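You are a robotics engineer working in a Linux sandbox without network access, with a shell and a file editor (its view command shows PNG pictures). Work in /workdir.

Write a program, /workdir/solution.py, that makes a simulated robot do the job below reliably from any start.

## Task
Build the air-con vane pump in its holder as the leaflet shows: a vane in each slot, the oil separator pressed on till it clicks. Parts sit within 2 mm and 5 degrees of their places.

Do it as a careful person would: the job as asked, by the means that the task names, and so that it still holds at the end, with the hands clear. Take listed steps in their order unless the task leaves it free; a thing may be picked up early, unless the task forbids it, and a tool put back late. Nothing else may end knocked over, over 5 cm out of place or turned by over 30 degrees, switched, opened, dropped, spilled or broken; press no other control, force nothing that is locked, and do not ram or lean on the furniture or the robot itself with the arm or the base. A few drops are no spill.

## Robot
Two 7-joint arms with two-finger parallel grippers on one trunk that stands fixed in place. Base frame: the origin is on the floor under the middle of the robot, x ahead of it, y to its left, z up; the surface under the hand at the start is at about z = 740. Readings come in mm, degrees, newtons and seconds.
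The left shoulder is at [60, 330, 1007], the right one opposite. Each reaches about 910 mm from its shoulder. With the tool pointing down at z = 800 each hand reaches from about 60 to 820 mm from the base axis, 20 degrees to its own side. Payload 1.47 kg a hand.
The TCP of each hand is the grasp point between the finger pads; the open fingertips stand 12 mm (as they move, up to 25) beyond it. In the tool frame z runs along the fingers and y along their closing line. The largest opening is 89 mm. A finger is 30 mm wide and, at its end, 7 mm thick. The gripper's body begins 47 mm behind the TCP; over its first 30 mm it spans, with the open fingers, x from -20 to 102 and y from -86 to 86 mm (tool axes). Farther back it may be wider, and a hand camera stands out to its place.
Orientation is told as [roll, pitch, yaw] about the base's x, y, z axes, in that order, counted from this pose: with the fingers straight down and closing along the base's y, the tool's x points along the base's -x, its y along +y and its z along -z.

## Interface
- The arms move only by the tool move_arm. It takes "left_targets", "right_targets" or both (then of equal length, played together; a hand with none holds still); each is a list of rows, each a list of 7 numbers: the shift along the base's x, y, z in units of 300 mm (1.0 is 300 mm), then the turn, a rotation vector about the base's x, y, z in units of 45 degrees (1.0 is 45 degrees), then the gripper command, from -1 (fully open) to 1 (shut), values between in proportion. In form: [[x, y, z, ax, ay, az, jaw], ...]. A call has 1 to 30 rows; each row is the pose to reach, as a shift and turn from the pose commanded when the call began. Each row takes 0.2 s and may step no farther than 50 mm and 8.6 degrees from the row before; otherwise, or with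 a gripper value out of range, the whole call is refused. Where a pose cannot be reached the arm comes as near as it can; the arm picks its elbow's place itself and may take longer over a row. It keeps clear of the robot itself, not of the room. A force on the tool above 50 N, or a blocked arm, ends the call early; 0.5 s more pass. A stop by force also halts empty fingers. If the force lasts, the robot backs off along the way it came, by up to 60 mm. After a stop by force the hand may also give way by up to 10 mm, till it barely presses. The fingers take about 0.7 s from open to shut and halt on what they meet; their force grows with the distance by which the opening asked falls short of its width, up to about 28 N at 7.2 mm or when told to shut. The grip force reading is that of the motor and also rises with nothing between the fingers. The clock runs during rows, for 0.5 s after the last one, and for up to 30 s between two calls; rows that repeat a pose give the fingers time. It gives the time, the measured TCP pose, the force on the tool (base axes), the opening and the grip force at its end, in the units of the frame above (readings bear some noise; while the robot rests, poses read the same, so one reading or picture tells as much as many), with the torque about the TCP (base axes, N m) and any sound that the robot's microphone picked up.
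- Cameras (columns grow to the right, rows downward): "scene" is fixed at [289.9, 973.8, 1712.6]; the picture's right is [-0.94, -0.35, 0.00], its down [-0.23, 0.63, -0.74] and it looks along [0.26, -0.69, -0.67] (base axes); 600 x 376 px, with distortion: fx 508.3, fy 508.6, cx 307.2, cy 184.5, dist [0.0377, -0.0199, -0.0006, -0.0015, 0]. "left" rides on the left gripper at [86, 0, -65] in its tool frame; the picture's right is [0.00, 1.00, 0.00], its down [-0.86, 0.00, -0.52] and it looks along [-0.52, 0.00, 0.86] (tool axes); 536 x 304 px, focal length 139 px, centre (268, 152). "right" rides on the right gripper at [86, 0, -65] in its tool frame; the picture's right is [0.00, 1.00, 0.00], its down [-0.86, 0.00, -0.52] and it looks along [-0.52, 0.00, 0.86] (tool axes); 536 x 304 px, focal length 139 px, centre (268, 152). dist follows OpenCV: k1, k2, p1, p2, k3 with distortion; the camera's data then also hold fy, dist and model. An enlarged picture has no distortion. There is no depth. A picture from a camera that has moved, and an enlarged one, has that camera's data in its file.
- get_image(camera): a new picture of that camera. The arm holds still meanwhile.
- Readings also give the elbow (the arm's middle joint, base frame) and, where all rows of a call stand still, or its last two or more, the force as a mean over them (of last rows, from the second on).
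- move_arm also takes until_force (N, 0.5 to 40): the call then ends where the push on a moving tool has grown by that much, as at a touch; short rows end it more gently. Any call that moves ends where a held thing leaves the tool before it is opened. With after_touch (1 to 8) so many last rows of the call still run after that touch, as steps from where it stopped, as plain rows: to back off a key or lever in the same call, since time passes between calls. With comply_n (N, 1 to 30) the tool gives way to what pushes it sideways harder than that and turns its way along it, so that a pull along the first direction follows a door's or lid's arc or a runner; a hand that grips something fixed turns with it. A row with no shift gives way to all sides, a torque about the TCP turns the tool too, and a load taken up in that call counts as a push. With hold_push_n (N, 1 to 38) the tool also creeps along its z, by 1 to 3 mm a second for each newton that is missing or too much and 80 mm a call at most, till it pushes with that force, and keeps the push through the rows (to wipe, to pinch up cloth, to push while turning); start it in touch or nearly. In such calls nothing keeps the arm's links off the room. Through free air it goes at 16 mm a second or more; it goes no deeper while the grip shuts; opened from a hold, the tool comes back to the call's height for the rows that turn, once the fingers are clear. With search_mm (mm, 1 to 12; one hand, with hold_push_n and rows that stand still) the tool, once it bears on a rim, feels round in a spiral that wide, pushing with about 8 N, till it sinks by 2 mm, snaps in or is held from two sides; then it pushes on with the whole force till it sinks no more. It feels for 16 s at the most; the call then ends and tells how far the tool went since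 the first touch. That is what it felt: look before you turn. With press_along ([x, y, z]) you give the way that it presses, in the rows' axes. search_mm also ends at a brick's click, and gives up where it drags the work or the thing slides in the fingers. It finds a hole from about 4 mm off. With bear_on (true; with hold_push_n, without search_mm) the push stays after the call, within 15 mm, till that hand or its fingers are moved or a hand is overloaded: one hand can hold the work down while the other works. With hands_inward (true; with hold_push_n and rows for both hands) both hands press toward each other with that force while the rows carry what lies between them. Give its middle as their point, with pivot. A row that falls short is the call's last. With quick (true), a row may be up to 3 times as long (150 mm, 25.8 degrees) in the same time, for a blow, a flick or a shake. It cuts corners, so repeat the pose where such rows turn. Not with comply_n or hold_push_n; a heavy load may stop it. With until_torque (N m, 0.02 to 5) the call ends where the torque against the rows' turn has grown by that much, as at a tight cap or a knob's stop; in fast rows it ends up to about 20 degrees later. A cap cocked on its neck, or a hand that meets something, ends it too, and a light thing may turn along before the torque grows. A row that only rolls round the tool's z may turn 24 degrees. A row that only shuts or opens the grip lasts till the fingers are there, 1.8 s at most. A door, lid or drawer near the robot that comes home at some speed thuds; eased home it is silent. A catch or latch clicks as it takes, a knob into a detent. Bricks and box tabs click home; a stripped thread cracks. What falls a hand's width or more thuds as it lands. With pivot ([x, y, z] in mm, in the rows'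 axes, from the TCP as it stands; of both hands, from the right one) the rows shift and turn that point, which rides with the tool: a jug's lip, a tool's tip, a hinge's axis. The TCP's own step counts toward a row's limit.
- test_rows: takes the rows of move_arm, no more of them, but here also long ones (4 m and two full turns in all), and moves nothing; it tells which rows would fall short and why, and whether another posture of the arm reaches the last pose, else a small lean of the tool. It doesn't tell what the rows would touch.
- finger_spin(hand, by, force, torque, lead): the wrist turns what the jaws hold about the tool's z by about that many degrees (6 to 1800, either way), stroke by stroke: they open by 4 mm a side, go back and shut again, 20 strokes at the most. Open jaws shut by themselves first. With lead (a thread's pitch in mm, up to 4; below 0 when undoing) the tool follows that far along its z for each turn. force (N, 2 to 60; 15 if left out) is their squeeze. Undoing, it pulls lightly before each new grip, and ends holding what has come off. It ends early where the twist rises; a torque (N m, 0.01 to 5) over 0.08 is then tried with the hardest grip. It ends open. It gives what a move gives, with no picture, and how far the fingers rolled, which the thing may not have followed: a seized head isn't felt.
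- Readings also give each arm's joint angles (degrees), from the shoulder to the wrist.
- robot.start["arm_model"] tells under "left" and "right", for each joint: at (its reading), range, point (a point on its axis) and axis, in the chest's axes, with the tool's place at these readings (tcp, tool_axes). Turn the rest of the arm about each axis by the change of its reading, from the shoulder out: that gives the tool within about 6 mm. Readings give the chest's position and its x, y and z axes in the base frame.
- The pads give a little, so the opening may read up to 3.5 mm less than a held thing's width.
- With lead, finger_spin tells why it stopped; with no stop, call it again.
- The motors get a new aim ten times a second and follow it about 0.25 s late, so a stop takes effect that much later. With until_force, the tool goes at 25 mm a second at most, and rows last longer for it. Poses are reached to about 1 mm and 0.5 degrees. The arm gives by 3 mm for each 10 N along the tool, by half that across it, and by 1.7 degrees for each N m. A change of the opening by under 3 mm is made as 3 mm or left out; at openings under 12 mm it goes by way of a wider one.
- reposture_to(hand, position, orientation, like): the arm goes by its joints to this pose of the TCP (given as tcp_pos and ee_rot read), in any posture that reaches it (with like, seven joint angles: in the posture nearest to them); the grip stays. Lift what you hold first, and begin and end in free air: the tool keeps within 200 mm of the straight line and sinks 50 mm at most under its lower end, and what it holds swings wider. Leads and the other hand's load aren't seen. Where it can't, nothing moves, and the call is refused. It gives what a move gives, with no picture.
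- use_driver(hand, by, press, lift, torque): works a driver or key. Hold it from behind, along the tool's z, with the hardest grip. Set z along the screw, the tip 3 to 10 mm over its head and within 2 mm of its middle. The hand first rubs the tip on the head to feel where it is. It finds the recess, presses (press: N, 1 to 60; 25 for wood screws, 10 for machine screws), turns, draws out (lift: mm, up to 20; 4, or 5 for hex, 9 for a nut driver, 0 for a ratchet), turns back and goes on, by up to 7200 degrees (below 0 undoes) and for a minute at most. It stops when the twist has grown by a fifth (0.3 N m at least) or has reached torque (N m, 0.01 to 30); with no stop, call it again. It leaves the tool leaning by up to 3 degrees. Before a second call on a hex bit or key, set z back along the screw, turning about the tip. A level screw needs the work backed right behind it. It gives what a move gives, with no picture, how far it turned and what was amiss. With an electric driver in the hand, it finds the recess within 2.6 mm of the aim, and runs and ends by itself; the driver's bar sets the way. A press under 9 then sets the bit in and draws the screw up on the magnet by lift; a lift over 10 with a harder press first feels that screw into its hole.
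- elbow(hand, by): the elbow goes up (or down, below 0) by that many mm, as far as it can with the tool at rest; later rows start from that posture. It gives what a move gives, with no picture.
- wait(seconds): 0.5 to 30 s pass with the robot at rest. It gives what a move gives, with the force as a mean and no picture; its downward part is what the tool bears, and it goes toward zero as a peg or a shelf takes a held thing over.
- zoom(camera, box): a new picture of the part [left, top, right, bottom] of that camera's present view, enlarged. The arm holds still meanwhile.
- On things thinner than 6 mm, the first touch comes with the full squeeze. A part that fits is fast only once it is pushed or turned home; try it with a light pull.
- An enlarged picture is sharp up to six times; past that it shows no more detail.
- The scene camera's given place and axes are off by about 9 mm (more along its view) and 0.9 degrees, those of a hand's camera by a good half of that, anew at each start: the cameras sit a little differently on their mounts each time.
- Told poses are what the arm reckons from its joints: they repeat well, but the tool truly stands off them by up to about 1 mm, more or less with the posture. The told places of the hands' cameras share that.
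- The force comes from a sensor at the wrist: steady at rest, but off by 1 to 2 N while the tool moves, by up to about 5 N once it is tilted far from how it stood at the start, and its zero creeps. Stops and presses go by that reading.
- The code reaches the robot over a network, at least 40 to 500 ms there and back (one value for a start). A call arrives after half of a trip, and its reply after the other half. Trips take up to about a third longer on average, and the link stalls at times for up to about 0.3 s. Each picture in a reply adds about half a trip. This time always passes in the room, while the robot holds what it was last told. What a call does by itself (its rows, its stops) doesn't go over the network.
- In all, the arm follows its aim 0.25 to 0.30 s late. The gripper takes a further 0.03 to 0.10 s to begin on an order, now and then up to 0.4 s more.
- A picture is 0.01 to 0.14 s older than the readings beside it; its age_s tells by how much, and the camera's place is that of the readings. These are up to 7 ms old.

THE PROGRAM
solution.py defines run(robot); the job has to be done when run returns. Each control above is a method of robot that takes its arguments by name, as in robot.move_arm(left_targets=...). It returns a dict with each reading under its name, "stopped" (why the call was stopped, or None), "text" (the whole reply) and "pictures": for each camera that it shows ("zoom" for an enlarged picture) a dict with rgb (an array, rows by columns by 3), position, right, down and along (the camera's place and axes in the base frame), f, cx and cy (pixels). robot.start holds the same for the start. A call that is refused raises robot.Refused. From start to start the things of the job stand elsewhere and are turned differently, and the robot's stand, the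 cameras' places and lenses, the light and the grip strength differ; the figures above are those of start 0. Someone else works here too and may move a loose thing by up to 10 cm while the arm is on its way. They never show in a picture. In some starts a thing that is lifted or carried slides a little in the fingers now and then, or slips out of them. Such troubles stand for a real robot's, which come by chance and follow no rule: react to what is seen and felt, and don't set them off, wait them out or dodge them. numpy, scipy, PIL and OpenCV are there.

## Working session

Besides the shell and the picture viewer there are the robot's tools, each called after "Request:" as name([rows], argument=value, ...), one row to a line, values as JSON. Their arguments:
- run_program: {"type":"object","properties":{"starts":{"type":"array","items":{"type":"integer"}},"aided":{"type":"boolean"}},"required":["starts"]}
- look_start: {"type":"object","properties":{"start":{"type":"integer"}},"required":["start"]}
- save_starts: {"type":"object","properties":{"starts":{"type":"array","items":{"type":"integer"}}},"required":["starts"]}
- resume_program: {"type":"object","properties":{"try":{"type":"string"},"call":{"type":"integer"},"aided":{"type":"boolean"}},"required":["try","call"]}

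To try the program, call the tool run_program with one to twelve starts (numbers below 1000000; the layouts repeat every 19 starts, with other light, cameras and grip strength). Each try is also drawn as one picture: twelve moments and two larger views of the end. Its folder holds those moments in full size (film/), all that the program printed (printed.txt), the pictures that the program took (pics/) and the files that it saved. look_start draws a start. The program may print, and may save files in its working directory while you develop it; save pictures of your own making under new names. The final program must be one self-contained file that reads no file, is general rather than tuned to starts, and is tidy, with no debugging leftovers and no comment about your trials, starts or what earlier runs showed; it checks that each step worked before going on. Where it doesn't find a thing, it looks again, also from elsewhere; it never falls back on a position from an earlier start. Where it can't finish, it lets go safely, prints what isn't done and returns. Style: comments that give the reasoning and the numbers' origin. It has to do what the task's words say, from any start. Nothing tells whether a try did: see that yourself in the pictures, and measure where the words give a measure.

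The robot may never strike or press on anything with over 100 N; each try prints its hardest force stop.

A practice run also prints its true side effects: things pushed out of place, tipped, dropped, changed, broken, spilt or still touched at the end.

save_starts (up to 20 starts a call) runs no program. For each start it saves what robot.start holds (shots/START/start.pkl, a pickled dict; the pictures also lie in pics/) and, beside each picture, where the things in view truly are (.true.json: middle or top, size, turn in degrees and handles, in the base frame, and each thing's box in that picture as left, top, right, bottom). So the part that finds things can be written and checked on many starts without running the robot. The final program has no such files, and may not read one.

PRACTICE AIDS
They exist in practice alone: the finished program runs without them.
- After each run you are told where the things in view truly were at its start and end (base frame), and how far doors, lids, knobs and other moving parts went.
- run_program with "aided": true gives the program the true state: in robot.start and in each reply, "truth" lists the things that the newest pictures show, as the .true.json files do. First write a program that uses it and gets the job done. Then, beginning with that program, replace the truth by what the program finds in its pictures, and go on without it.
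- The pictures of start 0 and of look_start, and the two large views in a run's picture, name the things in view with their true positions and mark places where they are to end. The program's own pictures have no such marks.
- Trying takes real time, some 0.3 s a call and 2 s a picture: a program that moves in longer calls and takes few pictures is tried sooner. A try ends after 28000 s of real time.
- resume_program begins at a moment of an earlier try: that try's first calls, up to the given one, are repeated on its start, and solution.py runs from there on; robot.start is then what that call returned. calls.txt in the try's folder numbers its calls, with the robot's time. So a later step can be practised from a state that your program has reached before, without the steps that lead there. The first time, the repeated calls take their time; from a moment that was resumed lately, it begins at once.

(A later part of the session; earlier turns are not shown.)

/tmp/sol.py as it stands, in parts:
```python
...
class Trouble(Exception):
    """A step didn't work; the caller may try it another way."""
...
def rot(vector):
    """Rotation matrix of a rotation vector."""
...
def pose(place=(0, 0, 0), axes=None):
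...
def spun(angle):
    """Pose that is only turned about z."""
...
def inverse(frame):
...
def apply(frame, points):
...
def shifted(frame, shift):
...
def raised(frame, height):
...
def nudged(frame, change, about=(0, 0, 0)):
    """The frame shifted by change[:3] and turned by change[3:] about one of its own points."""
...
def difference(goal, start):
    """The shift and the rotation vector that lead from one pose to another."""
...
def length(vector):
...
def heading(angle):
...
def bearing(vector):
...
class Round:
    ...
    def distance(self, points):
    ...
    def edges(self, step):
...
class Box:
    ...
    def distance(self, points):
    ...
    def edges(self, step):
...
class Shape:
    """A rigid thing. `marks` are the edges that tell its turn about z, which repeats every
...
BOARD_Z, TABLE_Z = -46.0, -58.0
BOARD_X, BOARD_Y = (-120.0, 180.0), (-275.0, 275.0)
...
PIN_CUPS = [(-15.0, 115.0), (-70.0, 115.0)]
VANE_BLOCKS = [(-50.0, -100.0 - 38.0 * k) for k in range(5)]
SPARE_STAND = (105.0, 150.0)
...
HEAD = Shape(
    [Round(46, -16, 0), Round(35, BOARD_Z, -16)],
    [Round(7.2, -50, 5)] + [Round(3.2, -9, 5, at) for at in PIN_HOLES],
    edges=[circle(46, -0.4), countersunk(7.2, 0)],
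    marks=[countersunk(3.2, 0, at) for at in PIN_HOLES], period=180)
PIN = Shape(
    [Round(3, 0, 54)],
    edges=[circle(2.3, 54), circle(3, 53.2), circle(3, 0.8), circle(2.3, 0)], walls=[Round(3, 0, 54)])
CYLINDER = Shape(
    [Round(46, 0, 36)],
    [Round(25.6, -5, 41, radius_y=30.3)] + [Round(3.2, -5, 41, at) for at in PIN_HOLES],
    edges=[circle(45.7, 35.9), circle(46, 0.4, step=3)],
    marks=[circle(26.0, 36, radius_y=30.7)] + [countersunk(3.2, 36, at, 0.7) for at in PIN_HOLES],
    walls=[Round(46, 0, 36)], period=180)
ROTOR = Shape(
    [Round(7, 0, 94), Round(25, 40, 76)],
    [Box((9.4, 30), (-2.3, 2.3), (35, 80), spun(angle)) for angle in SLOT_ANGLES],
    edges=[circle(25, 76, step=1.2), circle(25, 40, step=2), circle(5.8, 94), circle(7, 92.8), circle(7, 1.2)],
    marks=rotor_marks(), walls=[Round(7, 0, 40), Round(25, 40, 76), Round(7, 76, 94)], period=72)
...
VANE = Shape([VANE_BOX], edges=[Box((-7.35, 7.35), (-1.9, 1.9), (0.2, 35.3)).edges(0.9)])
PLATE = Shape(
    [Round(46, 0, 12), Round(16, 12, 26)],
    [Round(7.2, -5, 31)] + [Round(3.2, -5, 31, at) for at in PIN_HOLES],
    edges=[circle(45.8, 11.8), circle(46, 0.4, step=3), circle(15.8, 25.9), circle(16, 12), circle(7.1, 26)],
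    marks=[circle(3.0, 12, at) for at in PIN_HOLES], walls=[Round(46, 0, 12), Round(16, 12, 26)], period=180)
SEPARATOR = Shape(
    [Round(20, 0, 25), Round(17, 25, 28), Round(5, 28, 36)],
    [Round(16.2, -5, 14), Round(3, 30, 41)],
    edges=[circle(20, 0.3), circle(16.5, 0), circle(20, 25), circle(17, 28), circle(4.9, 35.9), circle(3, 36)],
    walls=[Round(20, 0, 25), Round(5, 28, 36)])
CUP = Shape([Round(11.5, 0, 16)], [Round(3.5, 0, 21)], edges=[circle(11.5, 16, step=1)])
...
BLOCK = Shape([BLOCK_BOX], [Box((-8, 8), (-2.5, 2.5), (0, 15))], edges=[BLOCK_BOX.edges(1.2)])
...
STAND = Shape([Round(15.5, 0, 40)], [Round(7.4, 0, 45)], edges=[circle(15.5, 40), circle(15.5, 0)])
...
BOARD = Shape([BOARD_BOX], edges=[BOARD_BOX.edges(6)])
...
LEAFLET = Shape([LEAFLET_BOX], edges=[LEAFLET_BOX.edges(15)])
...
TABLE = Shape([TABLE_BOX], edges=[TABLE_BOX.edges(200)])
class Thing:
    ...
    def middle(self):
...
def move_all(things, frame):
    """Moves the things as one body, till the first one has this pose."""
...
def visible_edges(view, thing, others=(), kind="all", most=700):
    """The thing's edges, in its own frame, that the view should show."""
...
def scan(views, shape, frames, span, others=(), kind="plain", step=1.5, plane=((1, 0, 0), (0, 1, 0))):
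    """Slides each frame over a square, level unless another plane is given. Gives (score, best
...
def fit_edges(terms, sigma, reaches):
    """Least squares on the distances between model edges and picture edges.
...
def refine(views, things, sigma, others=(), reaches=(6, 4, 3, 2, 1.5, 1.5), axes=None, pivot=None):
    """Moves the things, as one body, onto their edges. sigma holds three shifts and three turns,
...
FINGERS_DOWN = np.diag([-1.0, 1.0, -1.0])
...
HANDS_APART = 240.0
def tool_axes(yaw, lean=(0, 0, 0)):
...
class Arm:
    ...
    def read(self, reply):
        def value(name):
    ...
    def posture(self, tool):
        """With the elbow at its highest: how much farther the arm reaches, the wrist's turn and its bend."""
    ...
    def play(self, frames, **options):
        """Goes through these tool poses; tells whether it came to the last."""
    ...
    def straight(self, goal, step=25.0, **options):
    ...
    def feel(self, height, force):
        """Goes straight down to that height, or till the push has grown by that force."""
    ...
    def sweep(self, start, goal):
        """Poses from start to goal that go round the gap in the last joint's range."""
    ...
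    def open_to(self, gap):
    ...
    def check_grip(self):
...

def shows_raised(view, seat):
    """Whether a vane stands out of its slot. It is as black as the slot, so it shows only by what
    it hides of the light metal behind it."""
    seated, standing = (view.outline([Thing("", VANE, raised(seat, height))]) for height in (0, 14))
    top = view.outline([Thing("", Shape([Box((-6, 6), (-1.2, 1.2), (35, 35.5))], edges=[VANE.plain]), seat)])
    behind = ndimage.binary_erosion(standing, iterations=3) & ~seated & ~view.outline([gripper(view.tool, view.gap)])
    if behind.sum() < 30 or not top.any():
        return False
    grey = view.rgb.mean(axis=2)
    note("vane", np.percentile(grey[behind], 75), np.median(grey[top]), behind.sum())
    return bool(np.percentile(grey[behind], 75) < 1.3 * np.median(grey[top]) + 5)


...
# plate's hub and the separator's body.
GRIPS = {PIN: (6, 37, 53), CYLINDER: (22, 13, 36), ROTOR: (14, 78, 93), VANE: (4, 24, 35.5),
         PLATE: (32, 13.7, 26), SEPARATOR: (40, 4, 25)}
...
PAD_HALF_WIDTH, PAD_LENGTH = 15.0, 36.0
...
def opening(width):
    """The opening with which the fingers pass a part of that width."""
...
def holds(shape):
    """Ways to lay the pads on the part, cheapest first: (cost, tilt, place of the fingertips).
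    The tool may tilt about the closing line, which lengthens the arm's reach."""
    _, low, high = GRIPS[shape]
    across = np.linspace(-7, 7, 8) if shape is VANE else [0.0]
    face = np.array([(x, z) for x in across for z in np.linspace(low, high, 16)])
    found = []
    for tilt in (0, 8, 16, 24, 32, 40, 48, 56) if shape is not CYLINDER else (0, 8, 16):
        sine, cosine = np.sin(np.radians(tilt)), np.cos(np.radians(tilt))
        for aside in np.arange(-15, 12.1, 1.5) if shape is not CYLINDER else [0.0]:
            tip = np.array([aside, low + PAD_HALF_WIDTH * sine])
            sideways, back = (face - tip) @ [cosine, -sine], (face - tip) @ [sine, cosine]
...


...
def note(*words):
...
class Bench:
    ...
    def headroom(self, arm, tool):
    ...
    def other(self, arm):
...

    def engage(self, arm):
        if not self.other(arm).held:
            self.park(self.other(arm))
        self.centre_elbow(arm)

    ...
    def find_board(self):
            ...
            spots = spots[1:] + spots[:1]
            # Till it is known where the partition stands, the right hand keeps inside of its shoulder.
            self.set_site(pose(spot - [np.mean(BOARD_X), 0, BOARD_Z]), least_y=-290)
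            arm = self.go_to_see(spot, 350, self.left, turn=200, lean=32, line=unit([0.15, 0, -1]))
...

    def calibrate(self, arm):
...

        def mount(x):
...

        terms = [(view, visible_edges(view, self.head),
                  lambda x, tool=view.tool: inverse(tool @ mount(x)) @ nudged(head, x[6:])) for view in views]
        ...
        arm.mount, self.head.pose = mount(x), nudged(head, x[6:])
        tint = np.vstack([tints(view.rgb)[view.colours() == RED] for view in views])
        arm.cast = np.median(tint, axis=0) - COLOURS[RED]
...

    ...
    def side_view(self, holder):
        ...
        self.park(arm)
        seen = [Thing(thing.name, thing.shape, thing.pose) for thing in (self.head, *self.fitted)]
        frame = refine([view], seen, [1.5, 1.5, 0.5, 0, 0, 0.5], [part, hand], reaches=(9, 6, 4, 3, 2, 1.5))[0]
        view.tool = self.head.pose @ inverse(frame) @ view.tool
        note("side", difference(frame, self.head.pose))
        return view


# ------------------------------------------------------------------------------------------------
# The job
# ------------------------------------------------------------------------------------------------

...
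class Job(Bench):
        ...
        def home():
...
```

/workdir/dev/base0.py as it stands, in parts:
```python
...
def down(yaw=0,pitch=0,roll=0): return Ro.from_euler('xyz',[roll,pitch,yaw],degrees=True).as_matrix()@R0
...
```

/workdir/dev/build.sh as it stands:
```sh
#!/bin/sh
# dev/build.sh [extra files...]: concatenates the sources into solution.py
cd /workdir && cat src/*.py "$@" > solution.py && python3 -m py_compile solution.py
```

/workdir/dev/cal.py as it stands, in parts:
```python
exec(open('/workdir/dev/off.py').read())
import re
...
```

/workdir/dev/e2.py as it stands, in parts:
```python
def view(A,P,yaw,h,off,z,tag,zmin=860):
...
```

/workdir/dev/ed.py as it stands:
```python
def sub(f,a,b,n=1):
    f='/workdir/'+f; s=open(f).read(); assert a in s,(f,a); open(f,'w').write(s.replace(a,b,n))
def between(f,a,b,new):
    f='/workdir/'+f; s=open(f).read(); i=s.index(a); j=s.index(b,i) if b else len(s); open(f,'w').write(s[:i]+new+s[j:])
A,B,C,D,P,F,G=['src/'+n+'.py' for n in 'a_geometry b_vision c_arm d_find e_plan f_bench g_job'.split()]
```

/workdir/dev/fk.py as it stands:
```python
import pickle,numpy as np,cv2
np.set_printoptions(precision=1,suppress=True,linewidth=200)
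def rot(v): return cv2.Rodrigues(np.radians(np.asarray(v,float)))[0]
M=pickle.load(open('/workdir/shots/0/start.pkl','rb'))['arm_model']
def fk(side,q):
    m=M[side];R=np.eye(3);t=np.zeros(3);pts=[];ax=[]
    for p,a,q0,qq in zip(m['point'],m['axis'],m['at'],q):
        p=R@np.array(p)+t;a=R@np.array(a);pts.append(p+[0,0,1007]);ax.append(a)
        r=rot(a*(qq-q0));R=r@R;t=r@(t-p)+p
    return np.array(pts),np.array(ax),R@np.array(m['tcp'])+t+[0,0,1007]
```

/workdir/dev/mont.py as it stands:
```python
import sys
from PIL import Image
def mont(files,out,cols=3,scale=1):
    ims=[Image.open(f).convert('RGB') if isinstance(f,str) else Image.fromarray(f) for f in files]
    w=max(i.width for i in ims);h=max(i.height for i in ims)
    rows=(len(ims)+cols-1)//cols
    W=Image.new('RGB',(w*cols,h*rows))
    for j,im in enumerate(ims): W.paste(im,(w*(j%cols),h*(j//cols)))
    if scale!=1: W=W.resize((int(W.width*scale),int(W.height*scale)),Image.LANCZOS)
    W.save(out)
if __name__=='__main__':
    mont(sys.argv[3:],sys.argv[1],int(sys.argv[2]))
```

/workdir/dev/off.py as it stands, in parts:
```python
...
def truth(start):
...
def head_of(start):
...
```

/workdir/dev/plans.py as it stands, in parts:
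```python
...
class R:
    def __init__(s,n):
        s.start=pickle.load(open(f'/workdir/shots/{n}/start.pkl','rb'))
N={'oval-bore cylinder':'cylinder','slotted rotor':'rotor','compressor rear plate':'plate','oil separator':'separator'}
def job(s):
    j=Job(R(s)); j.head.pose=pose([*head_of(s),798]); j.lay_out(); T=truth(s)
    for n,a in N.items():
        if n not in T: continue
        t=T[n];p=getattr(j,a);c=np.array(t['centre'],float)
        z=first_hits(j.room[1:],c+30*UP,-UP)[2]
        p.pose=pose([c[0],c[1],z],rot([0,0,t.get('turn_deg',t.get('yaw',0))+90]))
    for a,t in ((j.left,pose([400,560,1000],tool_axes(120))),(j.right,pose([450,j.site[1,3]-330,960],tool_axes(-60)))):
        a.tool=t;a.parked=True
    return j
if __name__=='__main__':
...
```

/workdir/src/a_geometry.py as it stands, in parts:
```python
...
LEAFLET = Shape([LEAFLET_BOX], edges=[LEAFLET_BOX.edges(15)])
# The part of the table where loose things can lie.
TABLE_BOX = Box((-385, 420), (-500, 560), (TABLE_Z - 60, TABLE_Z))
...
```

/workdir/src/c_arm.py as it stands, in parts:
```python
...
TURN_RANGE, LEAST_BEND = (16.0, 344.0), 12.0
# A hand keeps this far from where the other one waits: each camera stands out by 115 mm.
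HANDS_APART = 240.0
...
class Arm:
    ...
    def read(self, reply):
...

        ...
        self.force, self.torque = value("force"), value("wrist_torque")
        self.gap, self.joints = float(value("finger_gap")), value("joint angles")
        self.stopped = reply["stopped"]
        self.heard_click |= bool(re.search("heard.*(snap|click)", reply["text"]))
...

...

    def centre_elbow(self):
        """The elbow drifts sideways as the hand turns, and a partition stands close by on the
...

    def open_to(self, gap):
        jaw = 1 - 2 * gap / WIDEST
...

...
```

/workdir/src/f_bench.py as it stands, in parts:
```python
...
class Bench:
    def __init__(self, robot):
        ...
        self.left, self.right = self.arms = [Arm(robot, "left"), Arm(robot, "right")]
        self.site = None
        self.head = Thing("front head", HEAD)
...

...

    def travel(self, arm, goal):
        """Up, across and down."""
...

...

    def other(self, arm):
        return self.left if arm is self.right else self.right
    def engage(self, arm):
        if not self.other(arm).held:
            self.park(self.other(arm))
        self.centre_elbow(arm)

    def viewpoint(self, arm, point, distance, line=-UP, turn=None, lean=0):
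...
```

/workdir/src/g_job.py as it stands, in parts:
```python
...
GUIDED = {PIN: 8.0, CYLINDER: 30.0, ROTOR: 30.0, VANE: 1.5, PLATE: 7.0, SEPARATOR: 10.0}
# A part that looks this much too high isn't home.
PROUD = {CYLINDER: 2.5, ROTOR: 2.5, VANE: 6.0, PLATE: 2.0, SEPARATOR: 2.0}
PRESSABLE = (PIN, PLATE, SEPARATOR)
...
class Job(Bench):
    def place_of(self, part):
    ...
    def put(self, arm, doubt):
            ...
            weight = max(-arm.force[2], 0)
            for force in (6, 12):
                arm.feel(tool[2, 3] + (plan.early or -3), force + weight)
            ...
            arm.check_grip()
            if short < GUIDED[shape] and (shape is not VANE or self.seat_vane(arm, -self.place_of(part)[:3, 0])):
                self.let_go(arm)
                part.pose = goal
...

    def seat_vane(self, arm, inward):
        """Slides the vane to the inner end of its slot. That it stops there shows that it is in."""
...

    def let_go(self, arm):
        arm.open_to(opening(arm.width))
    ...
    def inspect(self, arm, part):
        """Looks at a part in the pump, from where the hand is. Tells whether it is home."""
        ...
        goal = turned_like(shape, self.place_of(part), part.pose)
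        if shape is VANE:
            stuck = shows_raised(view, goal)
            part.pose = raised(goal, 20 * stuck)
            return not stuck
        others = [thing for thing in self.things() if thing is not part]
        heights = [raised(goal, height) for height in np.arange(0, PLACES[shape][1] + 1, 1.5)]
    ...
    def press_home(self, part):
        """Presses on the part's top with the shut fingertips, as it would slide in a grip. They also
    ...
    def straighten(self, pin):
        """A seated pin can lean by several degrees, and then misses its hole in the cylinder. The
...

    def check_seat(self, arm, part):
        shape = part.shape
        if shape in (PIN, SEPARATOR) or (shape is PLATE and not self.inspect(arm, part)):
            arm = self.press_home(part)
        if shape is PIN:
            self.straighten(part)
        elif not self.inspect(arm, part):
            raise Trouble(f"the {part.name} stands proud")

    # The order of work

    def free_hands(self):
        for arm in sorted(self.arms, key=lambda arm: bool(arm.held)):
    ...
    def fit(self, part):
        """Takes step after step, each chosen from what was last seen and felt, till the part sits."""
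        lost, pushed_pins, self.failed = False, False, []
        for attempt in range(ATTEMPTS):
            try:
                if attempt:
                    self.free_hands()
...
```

```bash
cd /workdir && cp -r src src_v2 && cat > /tmp/e.py <<'EOF'
exec(open('/workdir/dev/ed.py').read())
# --- partition
sub(A,'''# The part of the table where loose things can lie.''','''# A partition stands along the table's right edge.
PARTITION_BOX = Box((-440, 500), (-600, -570), (TABLE_Z, 700))
PARTITION = Shape([PARTITION_BOX], edges=[PARTITION_BOX.edges(300)])
# The part of the table where loose things can lie.''')
sub(C,'''# A hand keeps this far from where''','''# The elbow's housing stands out this far from the joint's middle.
ELBOW_RADIUS = 90.0
# A hand keeps this far from where''')
sub(C,'''        self.gap, self.joints = float(value("finger_gap")), value("joint angles")
''','''        self.gap, self.joints, self.elbow = float(value("finger_gap")), value("joint angles"), value("elbow")
''')
between(C,'    def centre_elbow(self):','    def open_to','''    def elbow_swing(self, way):
        """With the tool at rest, the elbow can swing either way. Gives the postures along that
        swing: the joints' angles, the elbow, and how far it is beside its highest place."""
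        model, joints, step = self.robot.start["arm_model"][self.side], self.joints, way * np.eye(7)[2]
        low, high = np.array(model["range"]).T
        for _ in range(40):
            frame, points, axes = pose(self.robot.start["chest position"]), [], []
            for point, axis, angle in zip(model["point"], model["axis"], joints - model["at"]):
                points.append(apply(frame, point))
                axes.append(frame[:3, :3] @ axis)
                turn = rot(angle * np.array(axis))
                frame = frame @ pose(point - turn @ point, turn)
            yield joints, points[3], abs((points[3] - points[0]) @ heading(bearing(points[5] - points[0]) + 90))
            # Seven joints and six ways to move the tool leave one blend that doesn't move it.
            blend = np.linalg.svd(np.c_[axes, np.cross(points, axes) / 500].T)[2][-1]
            step = 3 * blend * np.sign(blend @ step)
            joints = joints + step
            if (joints < low + 5).any() or (joints > high - 5).any():
                return

    def centre_elbow(self, cost):
        """Swings the elbow to where it costs least, if that gains enough. It goes in stages of
        some 30 degrees, so that the tool strays by no more than 5 mm."""
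        swings = [[(aside + cost(elbow), joints) for joints, elbow, aside in self.elbow_swing(way)] for way in (1, -1)]
        postures = min(swings, key=lambda swing: min(entry[0] for entry in swing))
        best = int(np.argmin([entry[0] for entry in postures]))
        if postures[0][0] - postures[best][0] < 45:
            return
        angles = Rotation.from_matrix(self.aim[:3, :3] @ FINGERS_DOWN).as_euler("xyz", degrees=True)
        place = self.aim[:3, 3]
        for index in np.linspace(0, best, (best + 9) // 10 + 1).astype(int)[1:]:
            try:
                self.read(self.robot.reposture_to(hand=self.side, position=place.tolist(),
                                                  orientation=angles.tolist(), like=postures[index][1].tolist()))
            except self.robot.Refused:
                break
            self.aim = self.tool

''')
between(F,'    def travel(self, arm, goal):','    def other(self, arm):','''    def elbow_room(self, elbow):
        return float(self.partition.distance(elbow)) - ELBOW_RADIUS

    def travel(self, arm, goal):
        """Up, across and down. The elbow drifts sideways as the hand turns, by up to 15 mm a row.
        So the way across is made in stretches, the shorter the nearer it is to the partition."""
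        def clear(tool):
            return raised(tool, max(-self.headroom(arm, tool), 0))

        def upright(start, end):
            count = int(abs(end[2, 3] - start[2, 3]) / 25 + 0.96)
            return [raised(start, (end[2, 3] - start[2, 3]) * (k + 1) / count) for k in range(count)]

        start, end = clear(arm.aim), clear(goal)
        across = [start] + [clear(tool) for tool in arm.sweep(start, end)]
        arm.parked = False
        arrived = arm.play(upright(arm.aim, start))
        while arrived and len(across) > 1:
            if length(self.left.tool[:3, 3] - self.right.tool[:3, 3]) > HANDS_APART:
                arm.centre_elbow(lambda elbow: 3 * max(90 - self.elbow_room(elbow), 0))
            count = int(np.clip(self.elbow_room(arm.elbow) / 15, 3, 22))
            last = len(across) <= count + 3
            arrived = arm.play(across + upright(end, goal) if last else across[:count + 1])
            across = [] if last else across[count:]
        arm.check_grip()
        if not arrived:
            raise Trouble(f"the {arm.side} arm didn't get there: {arm.stopped or 'it fell short'}")

    def set_site(self, frame):
        """The hands wait beside the work; the right one 150 mm off the partition."""
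        self.site = frame.copy()
        self.partition = Thing("partition", PARTITION, self.site)
        self.room = [Thing(name, shape, self.site) for name, shape in
                     (("leaflet", LEAFLET), ("board", BOARD), ("table", TABLE))]
        self.left.home = pose([400, 560, 1000], tool_axes(200))
        self.right.home = pose([400, frame[1, 3] - 420, 960], tool_axes(180))
        for arm in self.arms:
            arm.keep_out = self.other(arm).home[:3, 3]
            arm.parked = length(arm.tool[:3, 3] - arm.home[:3, 3]) < 20

    def park(self, arm):
        if not arm.parked:
            self.travel(arm, arm.home)
            arm.parked = True

''')
sub(F,'''            self.park(self.other(arm))
        self.centre_elbow(arm)
''','''            self.park(self.other(arm))
''')
sub(F,'self.site = None','self.site = self.partition = None')
EOF
python3 /tmp/e.py && grep -n "least_y\|centre_elbow" src/*.py; grep -n "board" runs/017_start66/log.txt | head -3
```

```text
src/c_arm.py:183:    def centre_elbow(self, cost):
src/f_bench.py:67:                arm.centre_elbow(lambda elbow: 3 * max(90 - self.elbow_room(elbow), 0))
src/f_bench.py:141:            self.set_site(pose(spot - [np.mean(BOARD_X), 0, BOARD_Z]), least_y=-290)
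src/g_job.py:453:        self.centre_elbow(self.right)
```

```bash
cd /workdir && cat > /tmp/e.py <<'EOF'
exec(open('/workdir/dev/ed.py').read())
between(F,'    def set_site(self, frame):','        for arm in self.arms:\n            arm.keep_out','''    def set_site(self, frame, sure=True):
        """The hands wait beside the work, the right one 150 mm off the partition. Till the site is
        sure, that is taken to stand as near as it can: 100 mm outside of the right shoulder."""
        self.site = frame.copy()
        nearest = pose([frame[0, 3], self.right.shoulder[1] - 100 - PARTITION_BOX.high[1], frame[2, 3]])
        self.partition = Thing("partition", PARTITION, self.site if sure else nearest)
        self.room = [Thing(name, shape, self.site) for name, shape in
                     (("leaflet", LEAFLET), ("board", BOARD), ("table", TABLE))]
        self.left.home = pose([400, 560, 1000], tool_axes(200))
        self.right.home = pose([400, self.partition.pose[1, 3] + PARTITION_BOX.high[1] + 150, 960], tool_axes(180))
''')
sub(F,'''            # Till it is known where the partition stands, the right hand keeps inside of its shoulder.
            self.set_site(pose(spot - [np.mean(BOARD_X), 0, BOARD_Z]), least_y=-290)''','''            self.set_site(pose(spot - [np.mean(BOARD_X), 0, BOARD_Z]), sure=False)''')
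sub(G,'        self.centre_elbow(self.right)\n','')
sub(F,'''    def engage(self, arm):
''','''    def engage(self, arm):
        """Makes room for this arm."""
''')
# --- calibration
between(F,'        terms = [(view, visible_edges(view, self.head),','        tint = np.vstack','''        # The unknowns: the camera's pose, the head's pose, and the arm's own error in each posture.
        def seen_in(k):
            return lambda x: inverse(nudged(views[k].tool, x[12 + 6 * k:18 + 6 * k]) @ mount(x)) @ nudged(head, x[6:12])

        terms = [(view, visible_edges(view, self.head), seen_in(k)) for k, view in enumerate(views)]
        sigma = [4, 4, 4, 0.35, 0.35, 0.35] + [3, 3, 0.3, 0, 0, 2] + [0.5, 0.5, 0.5, 0.1, 0.1, 0.1] * len(views)
        x, fit = fit_edges(terms, sigma, (14, 10, 8, 6, 4, 3, 3, 2, 2))
        arm.mount, self.head.pose = mount(x), nudged(head, x[6:12])
''')
# --- side view
between(F,'        seen = [Thing(thing.name, thing.shape, thing.pose)','','''        seen = [Thing(thing.name, thing.shape, thing.pose) for thing in (self.head, *self.fitted)]
        widest = [thing for thing in seen if thing.shape in (HEAD, CYLINDER)][-1]
        found = scan([view], widest.shape, [widest.pose], 8, [part, hand, *seen], "all", step=1.0)[0][1]
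        move_all(seen, shifted(seen[0].pose, found[:3, 3] - widest.pose[:3, 3]))
        frame, share = refine([view], seen, [1.5, 1.5, 0.5, 0, 0, 0.5], [part, hand])
        note("side", difference(frame, self.head.pose), share)
        if share > 0.35:
            view.tool = self.head.pose @ inverse(frame) @ view.tool
        return view
''')
# --- vane check by touch
between(D,'\n\ndef shows_raised','','')
sub(G,'''        if shape is VANE:
            stuck = shows_raised(view, goal)
            part.pose = raised(goal, 20 * stuck)
            return not stuck
''','')
between(G,'            for force in (6, 12):','            arm.check_grip()\n            if short <','''            for force in (6, 9, 12):
                arm.feel(tool[2, 3] + (plan.early or -3), force + weight)
                short = arm.tool[2, 3] - tool[2, 3] - plan.early
                note("down", difference(arm.tool, tool), arm.force, arm.torque, "short", short)
                # A part that is past the rim may rub a little; one that bears on it isn't forced.
                if shape is PIN or not 1.5 < short < entry - plan.early - 2.5:
                    break
''')
sub(G,'''            if short < GUIDED[shape] and (shape is not VANE or self.seat_vane(arm, -self.place_of(part)[:3, 0])):
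                self.let_go(arm)''','''            if short < GUIDED[shape] and (shape is not VANE or self.seat_vane(arm) and self.drop_vane(arm)):
                self.let_go(arm)''')
between(G,'    def seat_vane(self, arm, inward):','    def let_go','''    def seat_vane(self, arm):
        """Slides the vane to the inner end of its slot. That it stops there shows that it is in."""
        before, inward = arm.force, -self.place_of(arm.held)[:3, 0]
        for _ in range(3):
            arm.straight(shifted(arm.aim, 1.2 * inward))
            note("inward", (arm.force - before) @ inward)
            if (before - arm.force) @ inward > 1.3:
                return True
        return False

    def drop_vane(self, arm):
        """Lets the vane slide home. It is as black as its slot, so the fingers feel whether it has
        gone: they then shut on nothing."""
        vane = arm.held
        for _ in range(3):
            arm.held = None
            arm.open_to(opening(arm.width))
            arm.open_to(0)
            note("dropped", arm.gap)
            if arm.gap < 2:
                return True
            arm.held = vane
            arm.straight(shifted(arm.aim, self.place_of(vane)[:3, 0]))
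        return False

''')
between(G,'    def check_seat(self, arm, part):','    # The order of work','''    def check_seat(self, arm, part):
        """A pin is home where it sinks no more, the separator when it has clicked, a vane when it
        has left the fingers; the other parts are looked at."""
        shape = part.shape
        if shape in (PIN, SEPARATOR) or (shape is PLATE and not self.inspect(arm, part)):
            arm = self.press_home(part)
        if shape is PIN:
            self.straighten(part)
        elif shape in (CYLINDER, ROTOR, PLATE) and not self.inspect(arm, part):
            raise Trouble(f"the {part.name} stands proud")

''')
sub(G,'PROUD = {CYLINDER: 2.5, ROTOR: 2.5, VANE: 6.0, PLATE: 2.0, SEPARATOR: 2.0}','PROUD = {CYLINDER: 2.5, ROTOR: 2.5, VANE: 6.0, PLATE: 2.0}')
sub(G,'''        lost, pushed_pins, self.failed = False, False, []
''','''        lost, pushed_pins, self.failed = False, False, []
        for arm in self.arms:
            arm.heard_click = False
''')
# --- rotor grip
sub(P,'ROTOR: (14, 78, 93)','ROTOR: (14, 79, 93)')
sub(P,'''            tip = np.array([aside, low + PAD_HALF_WIDTH * sine])''','''            # A tilted tool's lowest edge is less sure of its height.
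            tip = np.array([aside, low + PAD_HALF_WIDTH * sine + 0.04 * tilt * (shape is ROTOR)])''')
EOF
python3 /tmp/e.py && sed -n '/def put/,/def seat_vane/p' src/g_job.py; cat dev/off.py
```

```text
    def put(self, arm, doubt):
        """Tells whether the part went in; if not, it is still held."""
        part = arm.held
        shape, entry = part.shape, PLACES[part.shape][1]
        plan = self.plan_held(arm)
        hover = raised(plan.goal, entry + 14) @ plan.grasp
        # Beside the pump, the part shows against the board and doesn't hide the pump.
        shifts = ([-75, 0, 0], [-40, 90, 0], [-40, -90, 0], [0, 105, 0], [0, -105, 0], [0, 0, 0])
        asides = [shifted(hover, hover[:3, :3] @ shift * [1, 1, 0] + 15 * UP) for shift in shifts]
        self.travel(arm, max(asides, key=arm.reaches))
        self.check_hold(arm, doubt)
        if shape in (CYLINDER, PLATE):
            self.see_pump(arm.look(self.head.points(), 25))
        plan = self.plan_held(arm)
        self.travel(arm, raised(plan.goal, entry + 14) @ plan.grasp)
        if shape not in (CYLINDER, PLATE):
            self.see_pump(arm.look(self.head.points(), 14))
        goal = turned_like(shape, self.place_of(part), plan.goal)
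        across = (goal @ plan.grasp)[:3, 1]
        for along, aside, turn in PECKS if doubt else PECKS[:1]:
            arm.check_grip()
            tool = nudged(goal, np.r_[along * np.cross(across, -UP) + aside * across, turn * UP]) @ plan.grasp
            arm.settle(raised(tool, entry + 3))
            # The weight that the pump takes over counts as a push.
            weight = max(-arm.force[2], 0)
            for force in (6, 9, 12):
                arm.feel(tool[2, 3] + (plan.early or -3), force + weight)
                short = arm.tool[2, 3] - tool[2, 3] - plan.early
                note("down", difference(arm.tool, tool), arm.force, arm.torque, "short", short)
                # A part that is past the rim may rub a little; one that bears on it isn't forced.
                if shape is PIN or not 1.5 < short < entry - plan.early - 2.5:
                    break
            arm.check_grip()
            if short < GUIDED[shape] and (shape is not VANE or self.seat_vane(arm) and self.drop_vane(arm)):
                self.let_go(arm)
                part.pose = goal
                return True
            arm.straight(raised(tool, entry + 4), step=8)
        return False

    def seat_vane(self, arm):
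"""offline helpers"""
import glob,json,pickle,sys,numpy as np,cv2
sys.path.insert(0,'/workdir/dev')
from mont import mont
np.set_printoptions(precision=2,suppress=True,linewidth=200)
src=''.join(open(f).read() for f in sorted(glob.glob('/workdir/src/*.py')))
open('/tmp/sol.py','w').write(src)
exec(compile(src,'/tmp/sol.py','exec'))
class FA: pass
def mkview(e,mount=None):
    a=FA();a.gap=e['gap'];a.tool=e['tool'] if 'tool' in e else pose(e['p'],e['R']);a.mount=mount if mount is not None else e.get('mount',NOMINAL_MOUNT);a.side=e['side']
    return View(e['pic'],a)
def truth(start):
    T={}
    for f in glob.glob(f'/workdir/shots/{start%19}/pics/*.true.json'):
        for t in json.load(open(f))['things']: T[t['name']]=t
    return T
HEADS={1:(697,90),4:(697,90)}
def head_of(start):
    T=truth(start)
    if 'compressor front head' in T: return np.array(T['compressor front head']['centre'][:2])
    return np.array(HEADS[start%19],float)
def draw(view,things,k=2,others=(),img=None):
    im=cv2.resize(view.rgb if img is None else img,None,fx=k,fy=k,interpolation=cv2.INTER_CUBIC)
    for t in things:
        e=visible_edges(view,t,[o for o in [*things,*others] if o is not t])
        for p in view.project(apply(t.pose,e[:,:3])):
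            cv2.circle(im,tuple(np.round((p+.5)*k*16-8).astype(int)),12,(0,255,0),-1,cv2.LINE_AA,4)
    return im
```

```bash
cd /workdir && cat > /tmp/t.py <<'EOF'
exec(open('/workdir/dev/off.py').read())
from fk import fk
import re,time
class R:
    class Refused(Exception): pass
    def __init__(s,n): s.start=pickle.load(open(f'/workdir/shots/{n}/start.pkl','rb'))
    def reposture_to(s,hand,position,orientation,like):
        q0=s.arm.joints; q1=np.array(like)
        p0=fk(hand,q0)[2]; stray=max(length(fk(hand,q0+(q1-q0)*t)[2]-p0) for t in np.linspace(0,1,11))
        print('     ->',q1.round(),'elbow',fk(hand,q1)[0][3].round(),'stray %.1f end %.1f'%(stray,length(fk(hand,q1)[2]-p0)))
        r=dict(s.start); r[f'{hand}_joint angles']=like; return r
rb=R(0); j=Job(rb); j.set_site(pose([697,140,798]))
prev=None
for l in open('/workdir/runs/017_start66/joints.txt'):
    m=[eval(x) for x in re.findall(r'\[[^\]]*\]',l)]
    for arm,(t,q,e) in ((j.left,m[:3]),(j.right,m[3:])):
        if getattr(arm,'pe',None) is None or length(np.subtract(e,arm.pe))>70:
            arm.pe=e; arm.joints=np.array(q,float); rb.arm=arm
            first=next(arm.elbow_swing(1))
            print(l.split()[0],arm.side,t,q,e,'aside %.0f room %.0f'%(first[2],j.elbow_room(first[1])))
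            t0=time.time(); arm.centre_elbow(lambda elbow: 3 * max(90 - j.elbow_room(elbow), 0))
print(time.time()-t0)
EOF
python3 /tmp/t.py | head -90
```

```text
1 left [387, 254, 1095] [85, -48, -44, 120, -32, 98, -133] [80, 523, 1232] aside 196 room 881
     -> [  70.  -39.  -38.  121.  -23.   92. -143.] elbow [  37.  483. 1261.] stray 2.3 end 1.5
     -> [  51.  -32.  -27.  122.  -14.   88. -152.] elbow [   5.  433. 1281.] stray 2.7 end 1.5
     -> [  33.  -28.  -14.  122.   -8.   86. -160.] elbow [ -12.  392. 1289.] stray 1.5 end 1.0
     -> [  13.  -27.    0.  123.   -1.   85. -167.] elbow [ -25.  349. 1292.] stray 1.6 end 0.9
1 right [439, -145, 1044] [20, -11, 6, 116, 1, 75, -155] [53, -327, 1305] aside 6 room 138
3 left [387, 254, 1094] [42, -30, -21, 122, -11, 87, -156] [-4, 413, 1285] aside 71 room 793
     -> [  29.  -28.  -11.  122.   -6.   86. -161.] elbow [ -16.  384. 1290.] stray 0.7 end 0.7
     -> [  13.  -27.    0.  122.   -1.   86. -167.] elbow [ -25.  350. 1292.] stray 0.9 end 0.7
4 left [673, 167, 1001] [27, 11, -13, 111, 5, 26, -3] [161, 291, 1284] aside 10 room 639
7 left [695, 54, 904] [34, 55, -24, 47, 20, 81, 106] [294, 198, 1135] aside 23 room 538
11 left [609, 121, 961] [9, 24, 15, 87, -6, 70, 39] [220, 291, 1255] aside 19 room 632
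17 left [721, 218, 931] [-4, 48, 27, 57, -20, 80, -87] [309, 326, 1170] aside 33 room 664
20 left [617, 164, 900] [2, 26, 18, 95, -9, 61, 7] [232, 308, 1249] aside 27 room 648
25 left [400, 561, 1000] [-26, -12, -8, 124, -2, 68, -13] [47, 331, 1304] aside 9 room 700
26 right [627, 194, 902] [38, 57, 12, 49, -14, 57, 109] [269, -154, 1125] aside 13 room 187
29 right [627, 90, 950] [15, 39, 32, 76, -25, 53, 19] [265, -248, 1207] aside 50 room 93
     -> [ 25.  36.  16.  77. -12.  51.  13.] elbow [ 246. -225. 1215.] stray 2.7 end 1.8
     -> [37. 35.  0. 77. -0. 50.  6.] elbow [ 228. -204. 1218.] stray 2.4 end 1.6
44 right [575, -78, 934] [14, 22, 15, 95, -6, 64, 0] [209, -281, 1260] aside 19 room 68
     -> [27. 21. -0. 95.  0. 64. -4.] elbow [ 199. -260. 1261.] stray 1.2 end 0.9
56 right [450, -200, 960] [9, -11, 9, 130, 2, 61, 17] [55, -323, 1305] aside 9 room 140
57 left [690, 298, 963] [-5, 19, 9, 99, -4, 44, 6] [205, 334, 1267] aside 11 room 676
68 left [684, 256, 841] [-1, 33, 10, 95, -8, 44, 12] [263, 325, 1224] aside 18 room 664
79 left [737, 140, 876] [10, 47, 10, 66, -11, 60, 21] [304, 276, 1169] aside 15 room 618
131 left [626, 256, 869] [20, 25, -15, 101, 8, 55, 122] [226, 283, 1250] aside 23 room 625
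143 left [676, 68, 889] [28, 45, -8, 64, 7, 71, 124] [280, 222, 1176] aside 11 room 562
183 left [657, 140, 892] [13, 35, 7, 81, -4, 64, 34] [263, 278, 1219] aside 11 room 616
194 left [617, 324, 893] [1, 20, 0, 103, 0, 57, 30] [211, 328, 1263] aside 0 room 669
201 left [656, 371, 816] [3, 34, -8, 96, 6, 50, 70] [268, 326, 1220] aside 15 room 666
209 left [616, 134, 911] [16, 26, 4, 92, -2, 62, 50] [226, 277, 1248] aside 6 room 619
218 left [681, 171, 836] [12, 41, 4, 80, -3, 59, 46] [287, 280, 1193] aside 7 room 618
224 left [751, 308, 922] [1, 53, 2, 45, -1, 82, 32] [326, 323, 1141] aside 2 room 664
240 left [745, 348, 951] [-7, 30, 7, 84, -5, 48, 2] [252, 347, 1234] aside 10 room 687
249 left [730, 328, 845] [2, 48, -4, 67, 3, 66, 61] [312, 323, 1165] aside 6 room 665
258 left [505, 93, 922] [-22, 7, 35, 127, 57, 52, -85] [145, 331, 1292] aside 18 room 680
259 right [585, -10, 1016] [10, 16, 10, 101, 51, 57, -14] [186, -299, 1275] aside 10 room 59
     -> [ 21.  16.  -3. 101.  55.  59. -16.] elbow [ 182. -285. 1275.] stray 0.7 end 0.7
     -> [ 35.  17. -19. 100.  59.  62. -17.] elbow [ 177. -269. 1274.] stray 1.0 end 0.8
275 left [399, 560, 1000] [-53, -13, 17, 124, 4, 68, -18] [62, 307, 1304] aside 20 room 673
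276 right [666, 78, 935] [23, 36, 10, 83, 20, 36, -47] [255, -237, 1212] aside 17 room 102
279 right [694, 136, 921] [28, 51, 8, 60, 14, 44, -40] [286, -199, 1150] aside 11 room 139
289 right [450, -200, 960] [24, -11, -5, 130, -1, 61, 19] [59, -336, 1305] aside 5 room 130
291 left [646, 47, 856] [1, 49, 38, 74, -30, 68, -49] [306, 293, 1170] aside 65 room 633
     -> [ 12.  44.  20.  75. -15.  64. -56.] elbow [ 291.  263. 1183.] stray 3.7 end 2.1
     -> [ 25.  42.   0.  75.  -0.  63. -64.] elbow [ 273.  229. 1189.] stray 4.2 end 2.1
303 left [639, 222, 913] [-19, 30, 37, 92, -19, 64, -32] [243, 360, 1239] aside 57 room 700
     -> [ -5.  26.  18.  92.  -8.  62. -39.] elbow [ 234.  327. 1248.] stray 3.0 end 1.7
     -> [ 11.  25.  -1.  93.   1.  62. -44.] elbow [ 228.  298. 1251.] stray 2.4 end 1.4
306 left [681, 161, 898] [-7, 42, 34, 75, -23, 70, -27] [291, 330, 1195] aside 54 room 669
     -> [  3.  38.  18.  76. -11.  68. -33.] elbow [ 280.  301. 1206.] stray 2.7 end 1.8
     -> [ 15.  37.   1.  76.  -0.  67. -39.] elbow [ 271.  273. 1209.] stray 2.4 end 1.6
320 left [646, 8, 856] [8, 52, 36, 66, -30, 71, -47] [311, 265, 1153] aside 56 room 604
     -> [ 18.  48.  18.  67. -15.  68. -54.] elbow [ 293.  238. 1167.] stray 3.6 end 2.1
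     -> [ 29.  46.  -0.  67.  -0.  66. -61.] elbow [ 277.  210. 1172.] stray 3.3 end 1.9
332 left [602, 112, 913] [3, 26, 24, 93, -11, 63, 45] [232, 301, 1248] aside 35 room 640
338 left [674, 133, 887] [4, 40, 20, 76, -14, 67, 41] [285, 297, 1199] aside 32 room 636
348 left [648, -28, 856] [14, 57, 35, 56, -30, 74, -46] [314, 236, 1130] aside 45 room 576
360 left [604, 78, 913] [15, 28, 12, 88, -6, 64, 117] [234, 271, 1241] aside 18 room 612
363 left [696, 114, 898] [13, 45, 9, 63, -7, 72, 110] [296, 266, 1176] aside 13 room 607
377 left [400, 560, 1000] [-21, -13, -12, 125, -3, 68, -12] [41, 335, 1304] aside 14 room 704
379 right [647, -82, 858] [-4, 39, 15, 95, 60, 57, -122] [285, -332, 1202] aside 31 room 8
     -> [  10.   38.   -4.   94.   70.   65. -125.] elbow [ 279. -293. 1205.] stray 3.7 end 2.1
     -> [  26.   41.  -25.   94.   80.   74. -127.] elbow [ 273. -250. 1198.] stray 4.5 end 2.3
391 right [665, 148, 919] [78, 71, -63, 59, 6, 48, 73] [163, -60, 1078] aside 84 room 290
     -> [ 74.  65. -50.  59. -11.  48.  81.] elbow [ 177.  -73. 1102.] stray 2.6 end 1.7
     -> [ 67.  59. -35.  58. -30.  51.  88.] elbow [ 195.  -90. 1119.] stray 3.8 end 2.2
     -> [ 60.  56. -19.  57. -45.  55.  94.] elbow [ 213. -105. 1128.] stray 3.0 end 2.0
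     -> [ 51.  55.  -1.  56. -61.  61.  98.] elbow [ 233. -121. 1131.] stray 3.9 end 2.2
395 left [616, 384, 946] [-7, 7, 0, 117, 11, 40, 0] [149, 342, 1291] aside 0 room 688
398 left [400, 560, 1000] [-20, -13, -13, 125, -3, 68, -12] [41, 336, 1304] aside 16 room 705
413 right [702, 139, 926] [54, 64, -15, 45, -49, 60, 92] [239, -107, 1090] aside 14 room 233
414 right [653, -82, 899] [-18, 35, 43, 97, -1, 41, -61] [262, -360, 1224] aside 77 room -18
     -> [ -4.  30.  25.  97.  15.  42. -71.] elbow [ 248. -320. 1238.] stray 4.3 end 2.1
     -> [ 12.  28.   6.  96.  28.  45. -79.] elbow [ 236. -286. 1243.] stray 3.7 end 1.8
     -> [ 29.  28. -15.  95.  40.  49. -86.] elbow [ 227. -252. 1241.] stray 3.5 end 1.8
422 right [646, -116, 806] [9, 38, 3, 96, 43, 47, 71] [278, -293, 1207] aside 6 room 47
     -> [ 25.  39. -17.  95.  56.  54.  65.] elbow [ 270. -250. 1202.] stray 4.5 end 2.3
429 right [705, 153, 917] [41, 54, -11, 56, 26, 42, 149] [270, -162, 1135] aside 14 room 178
443 left [375, 274, 959] [-10, -47, 19, 160, 20, 49, 54] [-115, 284, 1243] aside 96 room 713
     -> [ -0. -45.  10. 160.  10.  47.  61.] elbow [-112.  319. 1250.] stray 0.5 end 0.5
     -> [ 11. -45.  -1. 161.  -1.  46.  70.] elbow [-105.  361. 1252.] stray 0.7 end 0.5
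446 left [400, 560, 1001] [-19, -13, -14, 125, -3, 68, -11] [41, 337, 1304] aside 17 room 707
463 right [449, -200, 960] [14, -11, 4, 130, 1, 61, 18] [56, -327, 1305] aside 4 room 137
464 left [636, 199, 960] [6, 24, 9, 86, -4, 70, -15] [226, 305, 1253] aside 12 room 645
467 left [710, 162, 923] [17, 45, -5, 58, 3, 77, 65] [296, 262, 1175] aside 6 room 603
480 left [400, 561, 1001] [-8, -14, -24, 124, -6, 68, -10] [34, 348, 1303] aside 30 room 719
481 right [563, -112, 907] [17, 18, 7, 104, -2, 58, 25] [194, -282, 1269] aside 8 room 71
     -> [ 30.  18.  -8. 104.   3.  58.  21.] elbow [ 184. -266. 1270.] stray 1.0 end 0.8
484 right [646, -115, 860] [8, 33, 3, 94, 38, 54, 77] [262, -298, 1224] aside 5 room 41Exception ignored on flushing sys.stdout:
BrokenPipeError: [Errno 32] Broken pipe
```

```bash
cd /workdir && cat > /tmp/e.py <<'EOF'
exec(open('/workdir/dev/ed.py').read())
sub(C,'postures[best][0] < 45','postures[best][0] < 60')
between('dev/plans.py','def job(s):','    for n,a in N','''def job(s):
    j=Job(R(s)); j.head.pose=pose([*head_of(s),798]); j.set_site(j.head.pose); T=truth(s)
    for parts, shape, spots, turn in ((j.pins, CUP, PIN_CUPS, 0), (j.vanes, BLOCK, VANE_BLOCKS, 90)):
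        for part, spot in zip(parts, spots):
            part.pose = j.site @ pose([*spot, BOARD_Z]) @ spun(turn)
            j.holders[part] = Thing("holder", shape, part.pose)
    j.fixtures = [*j.holders.values(), Thing("stand", STAND, j.site @ pose([*SPARE_STAND, BOARD_Z]))]
''')
between('dev/plans.py','    for a,t in ((j.left','    return j','''    for a in j.arms: a.tool=a.home;a.parked=True
''')
EOF
python3 /tmp/e.py && dev/build.sh dev/dbg.py && (python3 dev/plans.py 0 1 2 3 4 5 6 7 8 9 > /tmp/p1 & python3 dev/plans.py 10 11 12 13 14 15 16 17 18 > /tmp/p2; wait; cat /tmp/p1 /tmp/p2)
```

```text
dict_keys(['name', 'centre', 'size', 'yaw', 'tilt', 'foot_top_z', 'box'])
0 l0b49 l0b44 l0b49 l0b43 l0e16b54 l0e24b58 l0e16b60 l8e16b45 r8e24b42 r16b45 r16b40 39s
1 l8b41 l0b48 l0b54 l32b32 l0e16b61 l8e24b55 l16e24b54 l24e24b32 r16e24b47 r32b28 r24b37 33s
2 l0b44 l0b40 l0b30 l8b43 l0e16b49 l0e24b52 l0e16b54 l0e16b51 r0e24b40 r0b30 r0b48 42s
3 l0b49 l0b45 l0b43 l16b37 l0e16b59 l0e24b62 r8e16b43 r0e16b45 r0e24b43 l0b54 r8b34 54s
4 l8b41 l0b48 l0b41 l0b46 l0e16b61 l8e24b55 l16e24b54 l24e24b32 r16e24b47 r24b33 r24b40 35s
5 l8b39 l0b47 l0b59 r0b55 r0e16b47 r0e24b45 r0e16b44 r0e16b43 r0e24b43 r0b35 r0b37 41s
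6 l0b44 l0b40 l0b31 l0b56 l0e16b49 l0e24b52 l0e16b54 l0e16b51 r0e24b40 r0b50 l0b57 41s
7 r0b57 r0b51 l0b36 r0b53 r0e16b40 r0e24b39 r0e16b39 r0e16b38 r0e24b38 r0b39 r0b57 38s
8 r0b63 r0b57 l0b44 r0b53 r0e16b45 r0e24b44 r0e16b43 r0e16b43 r0e24b42 r0b60 r0b52 37s
9 l8b42 l0b48 l0b47 l24b38 l0e16b57 l0e24b61 l0e16b64 l8e16b50 l24e24b32 r32b28 l0b42 36s
dict_keys(['name', 'centre', 'size', 'yaw', 'tilt', 'foot_top_z', 'box'])
10 l0b49 l0b45 l0b35 r8b51 l0e16b59 l0e24b62 r8e16b43 r0e16b45 r0e24b43 r16b43 r8b52 44s
11 l0b49 l0b45 l0b34 l16b38 l0e16b59 l0e24b62 r8e16b43 r0e16b45 r0e24b43 r8b41 l0b42 53s
12 l0b45 l0b41 r0b38 l8b50 r0e16b44 r0e24b42 r0e16b41 r0e16b40 r0e24b39 l0b49 l0b49 59s
13 l0b44 l0b40 l0b27 l0b56 l0e16b49 l0e24b52 l0e16b54 l0e16b51 r0e24b40 r0b47 r0b27 41s
14 l0b47 l0b42 l0b50 l16b41 r0e16b42 r0e24b41 r0e16b40 r0e16b39 r0e24b38 r0b28 l0b43 41s
15 l8b39 l0b47 l0b32 r16b39 r0e16b47 r0e24b45 r0e16b44 r0e16b43 r0e24b43 r0b58 r0b30 40s
16 l0b44 l0b40 l0b35 l0b51 l0e16b49 l0e24b52 l0e16b54 l0e16b51 r0e24b40 r0b30 r0b54 49s
17 l0b44 l0b40 l0b36 l0b56 l0e16b49 l0e24b52 l0e16b54 l0e16b51 r0e24b40 r0b46 l0b30 48s
18 r0b57 r0b51 l0b52 l0b61 r0e16b40 r0e24b39 r0e16b39 r0e16b38 r0e24b38 r0b58 r0b40 38s
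```

```bash
cd /workdir && dev/build.sh dev/dbg.py && grep -c "" solution.py && grep -n "shows_raised\|least_y" solution.py
```

```text
2087
```

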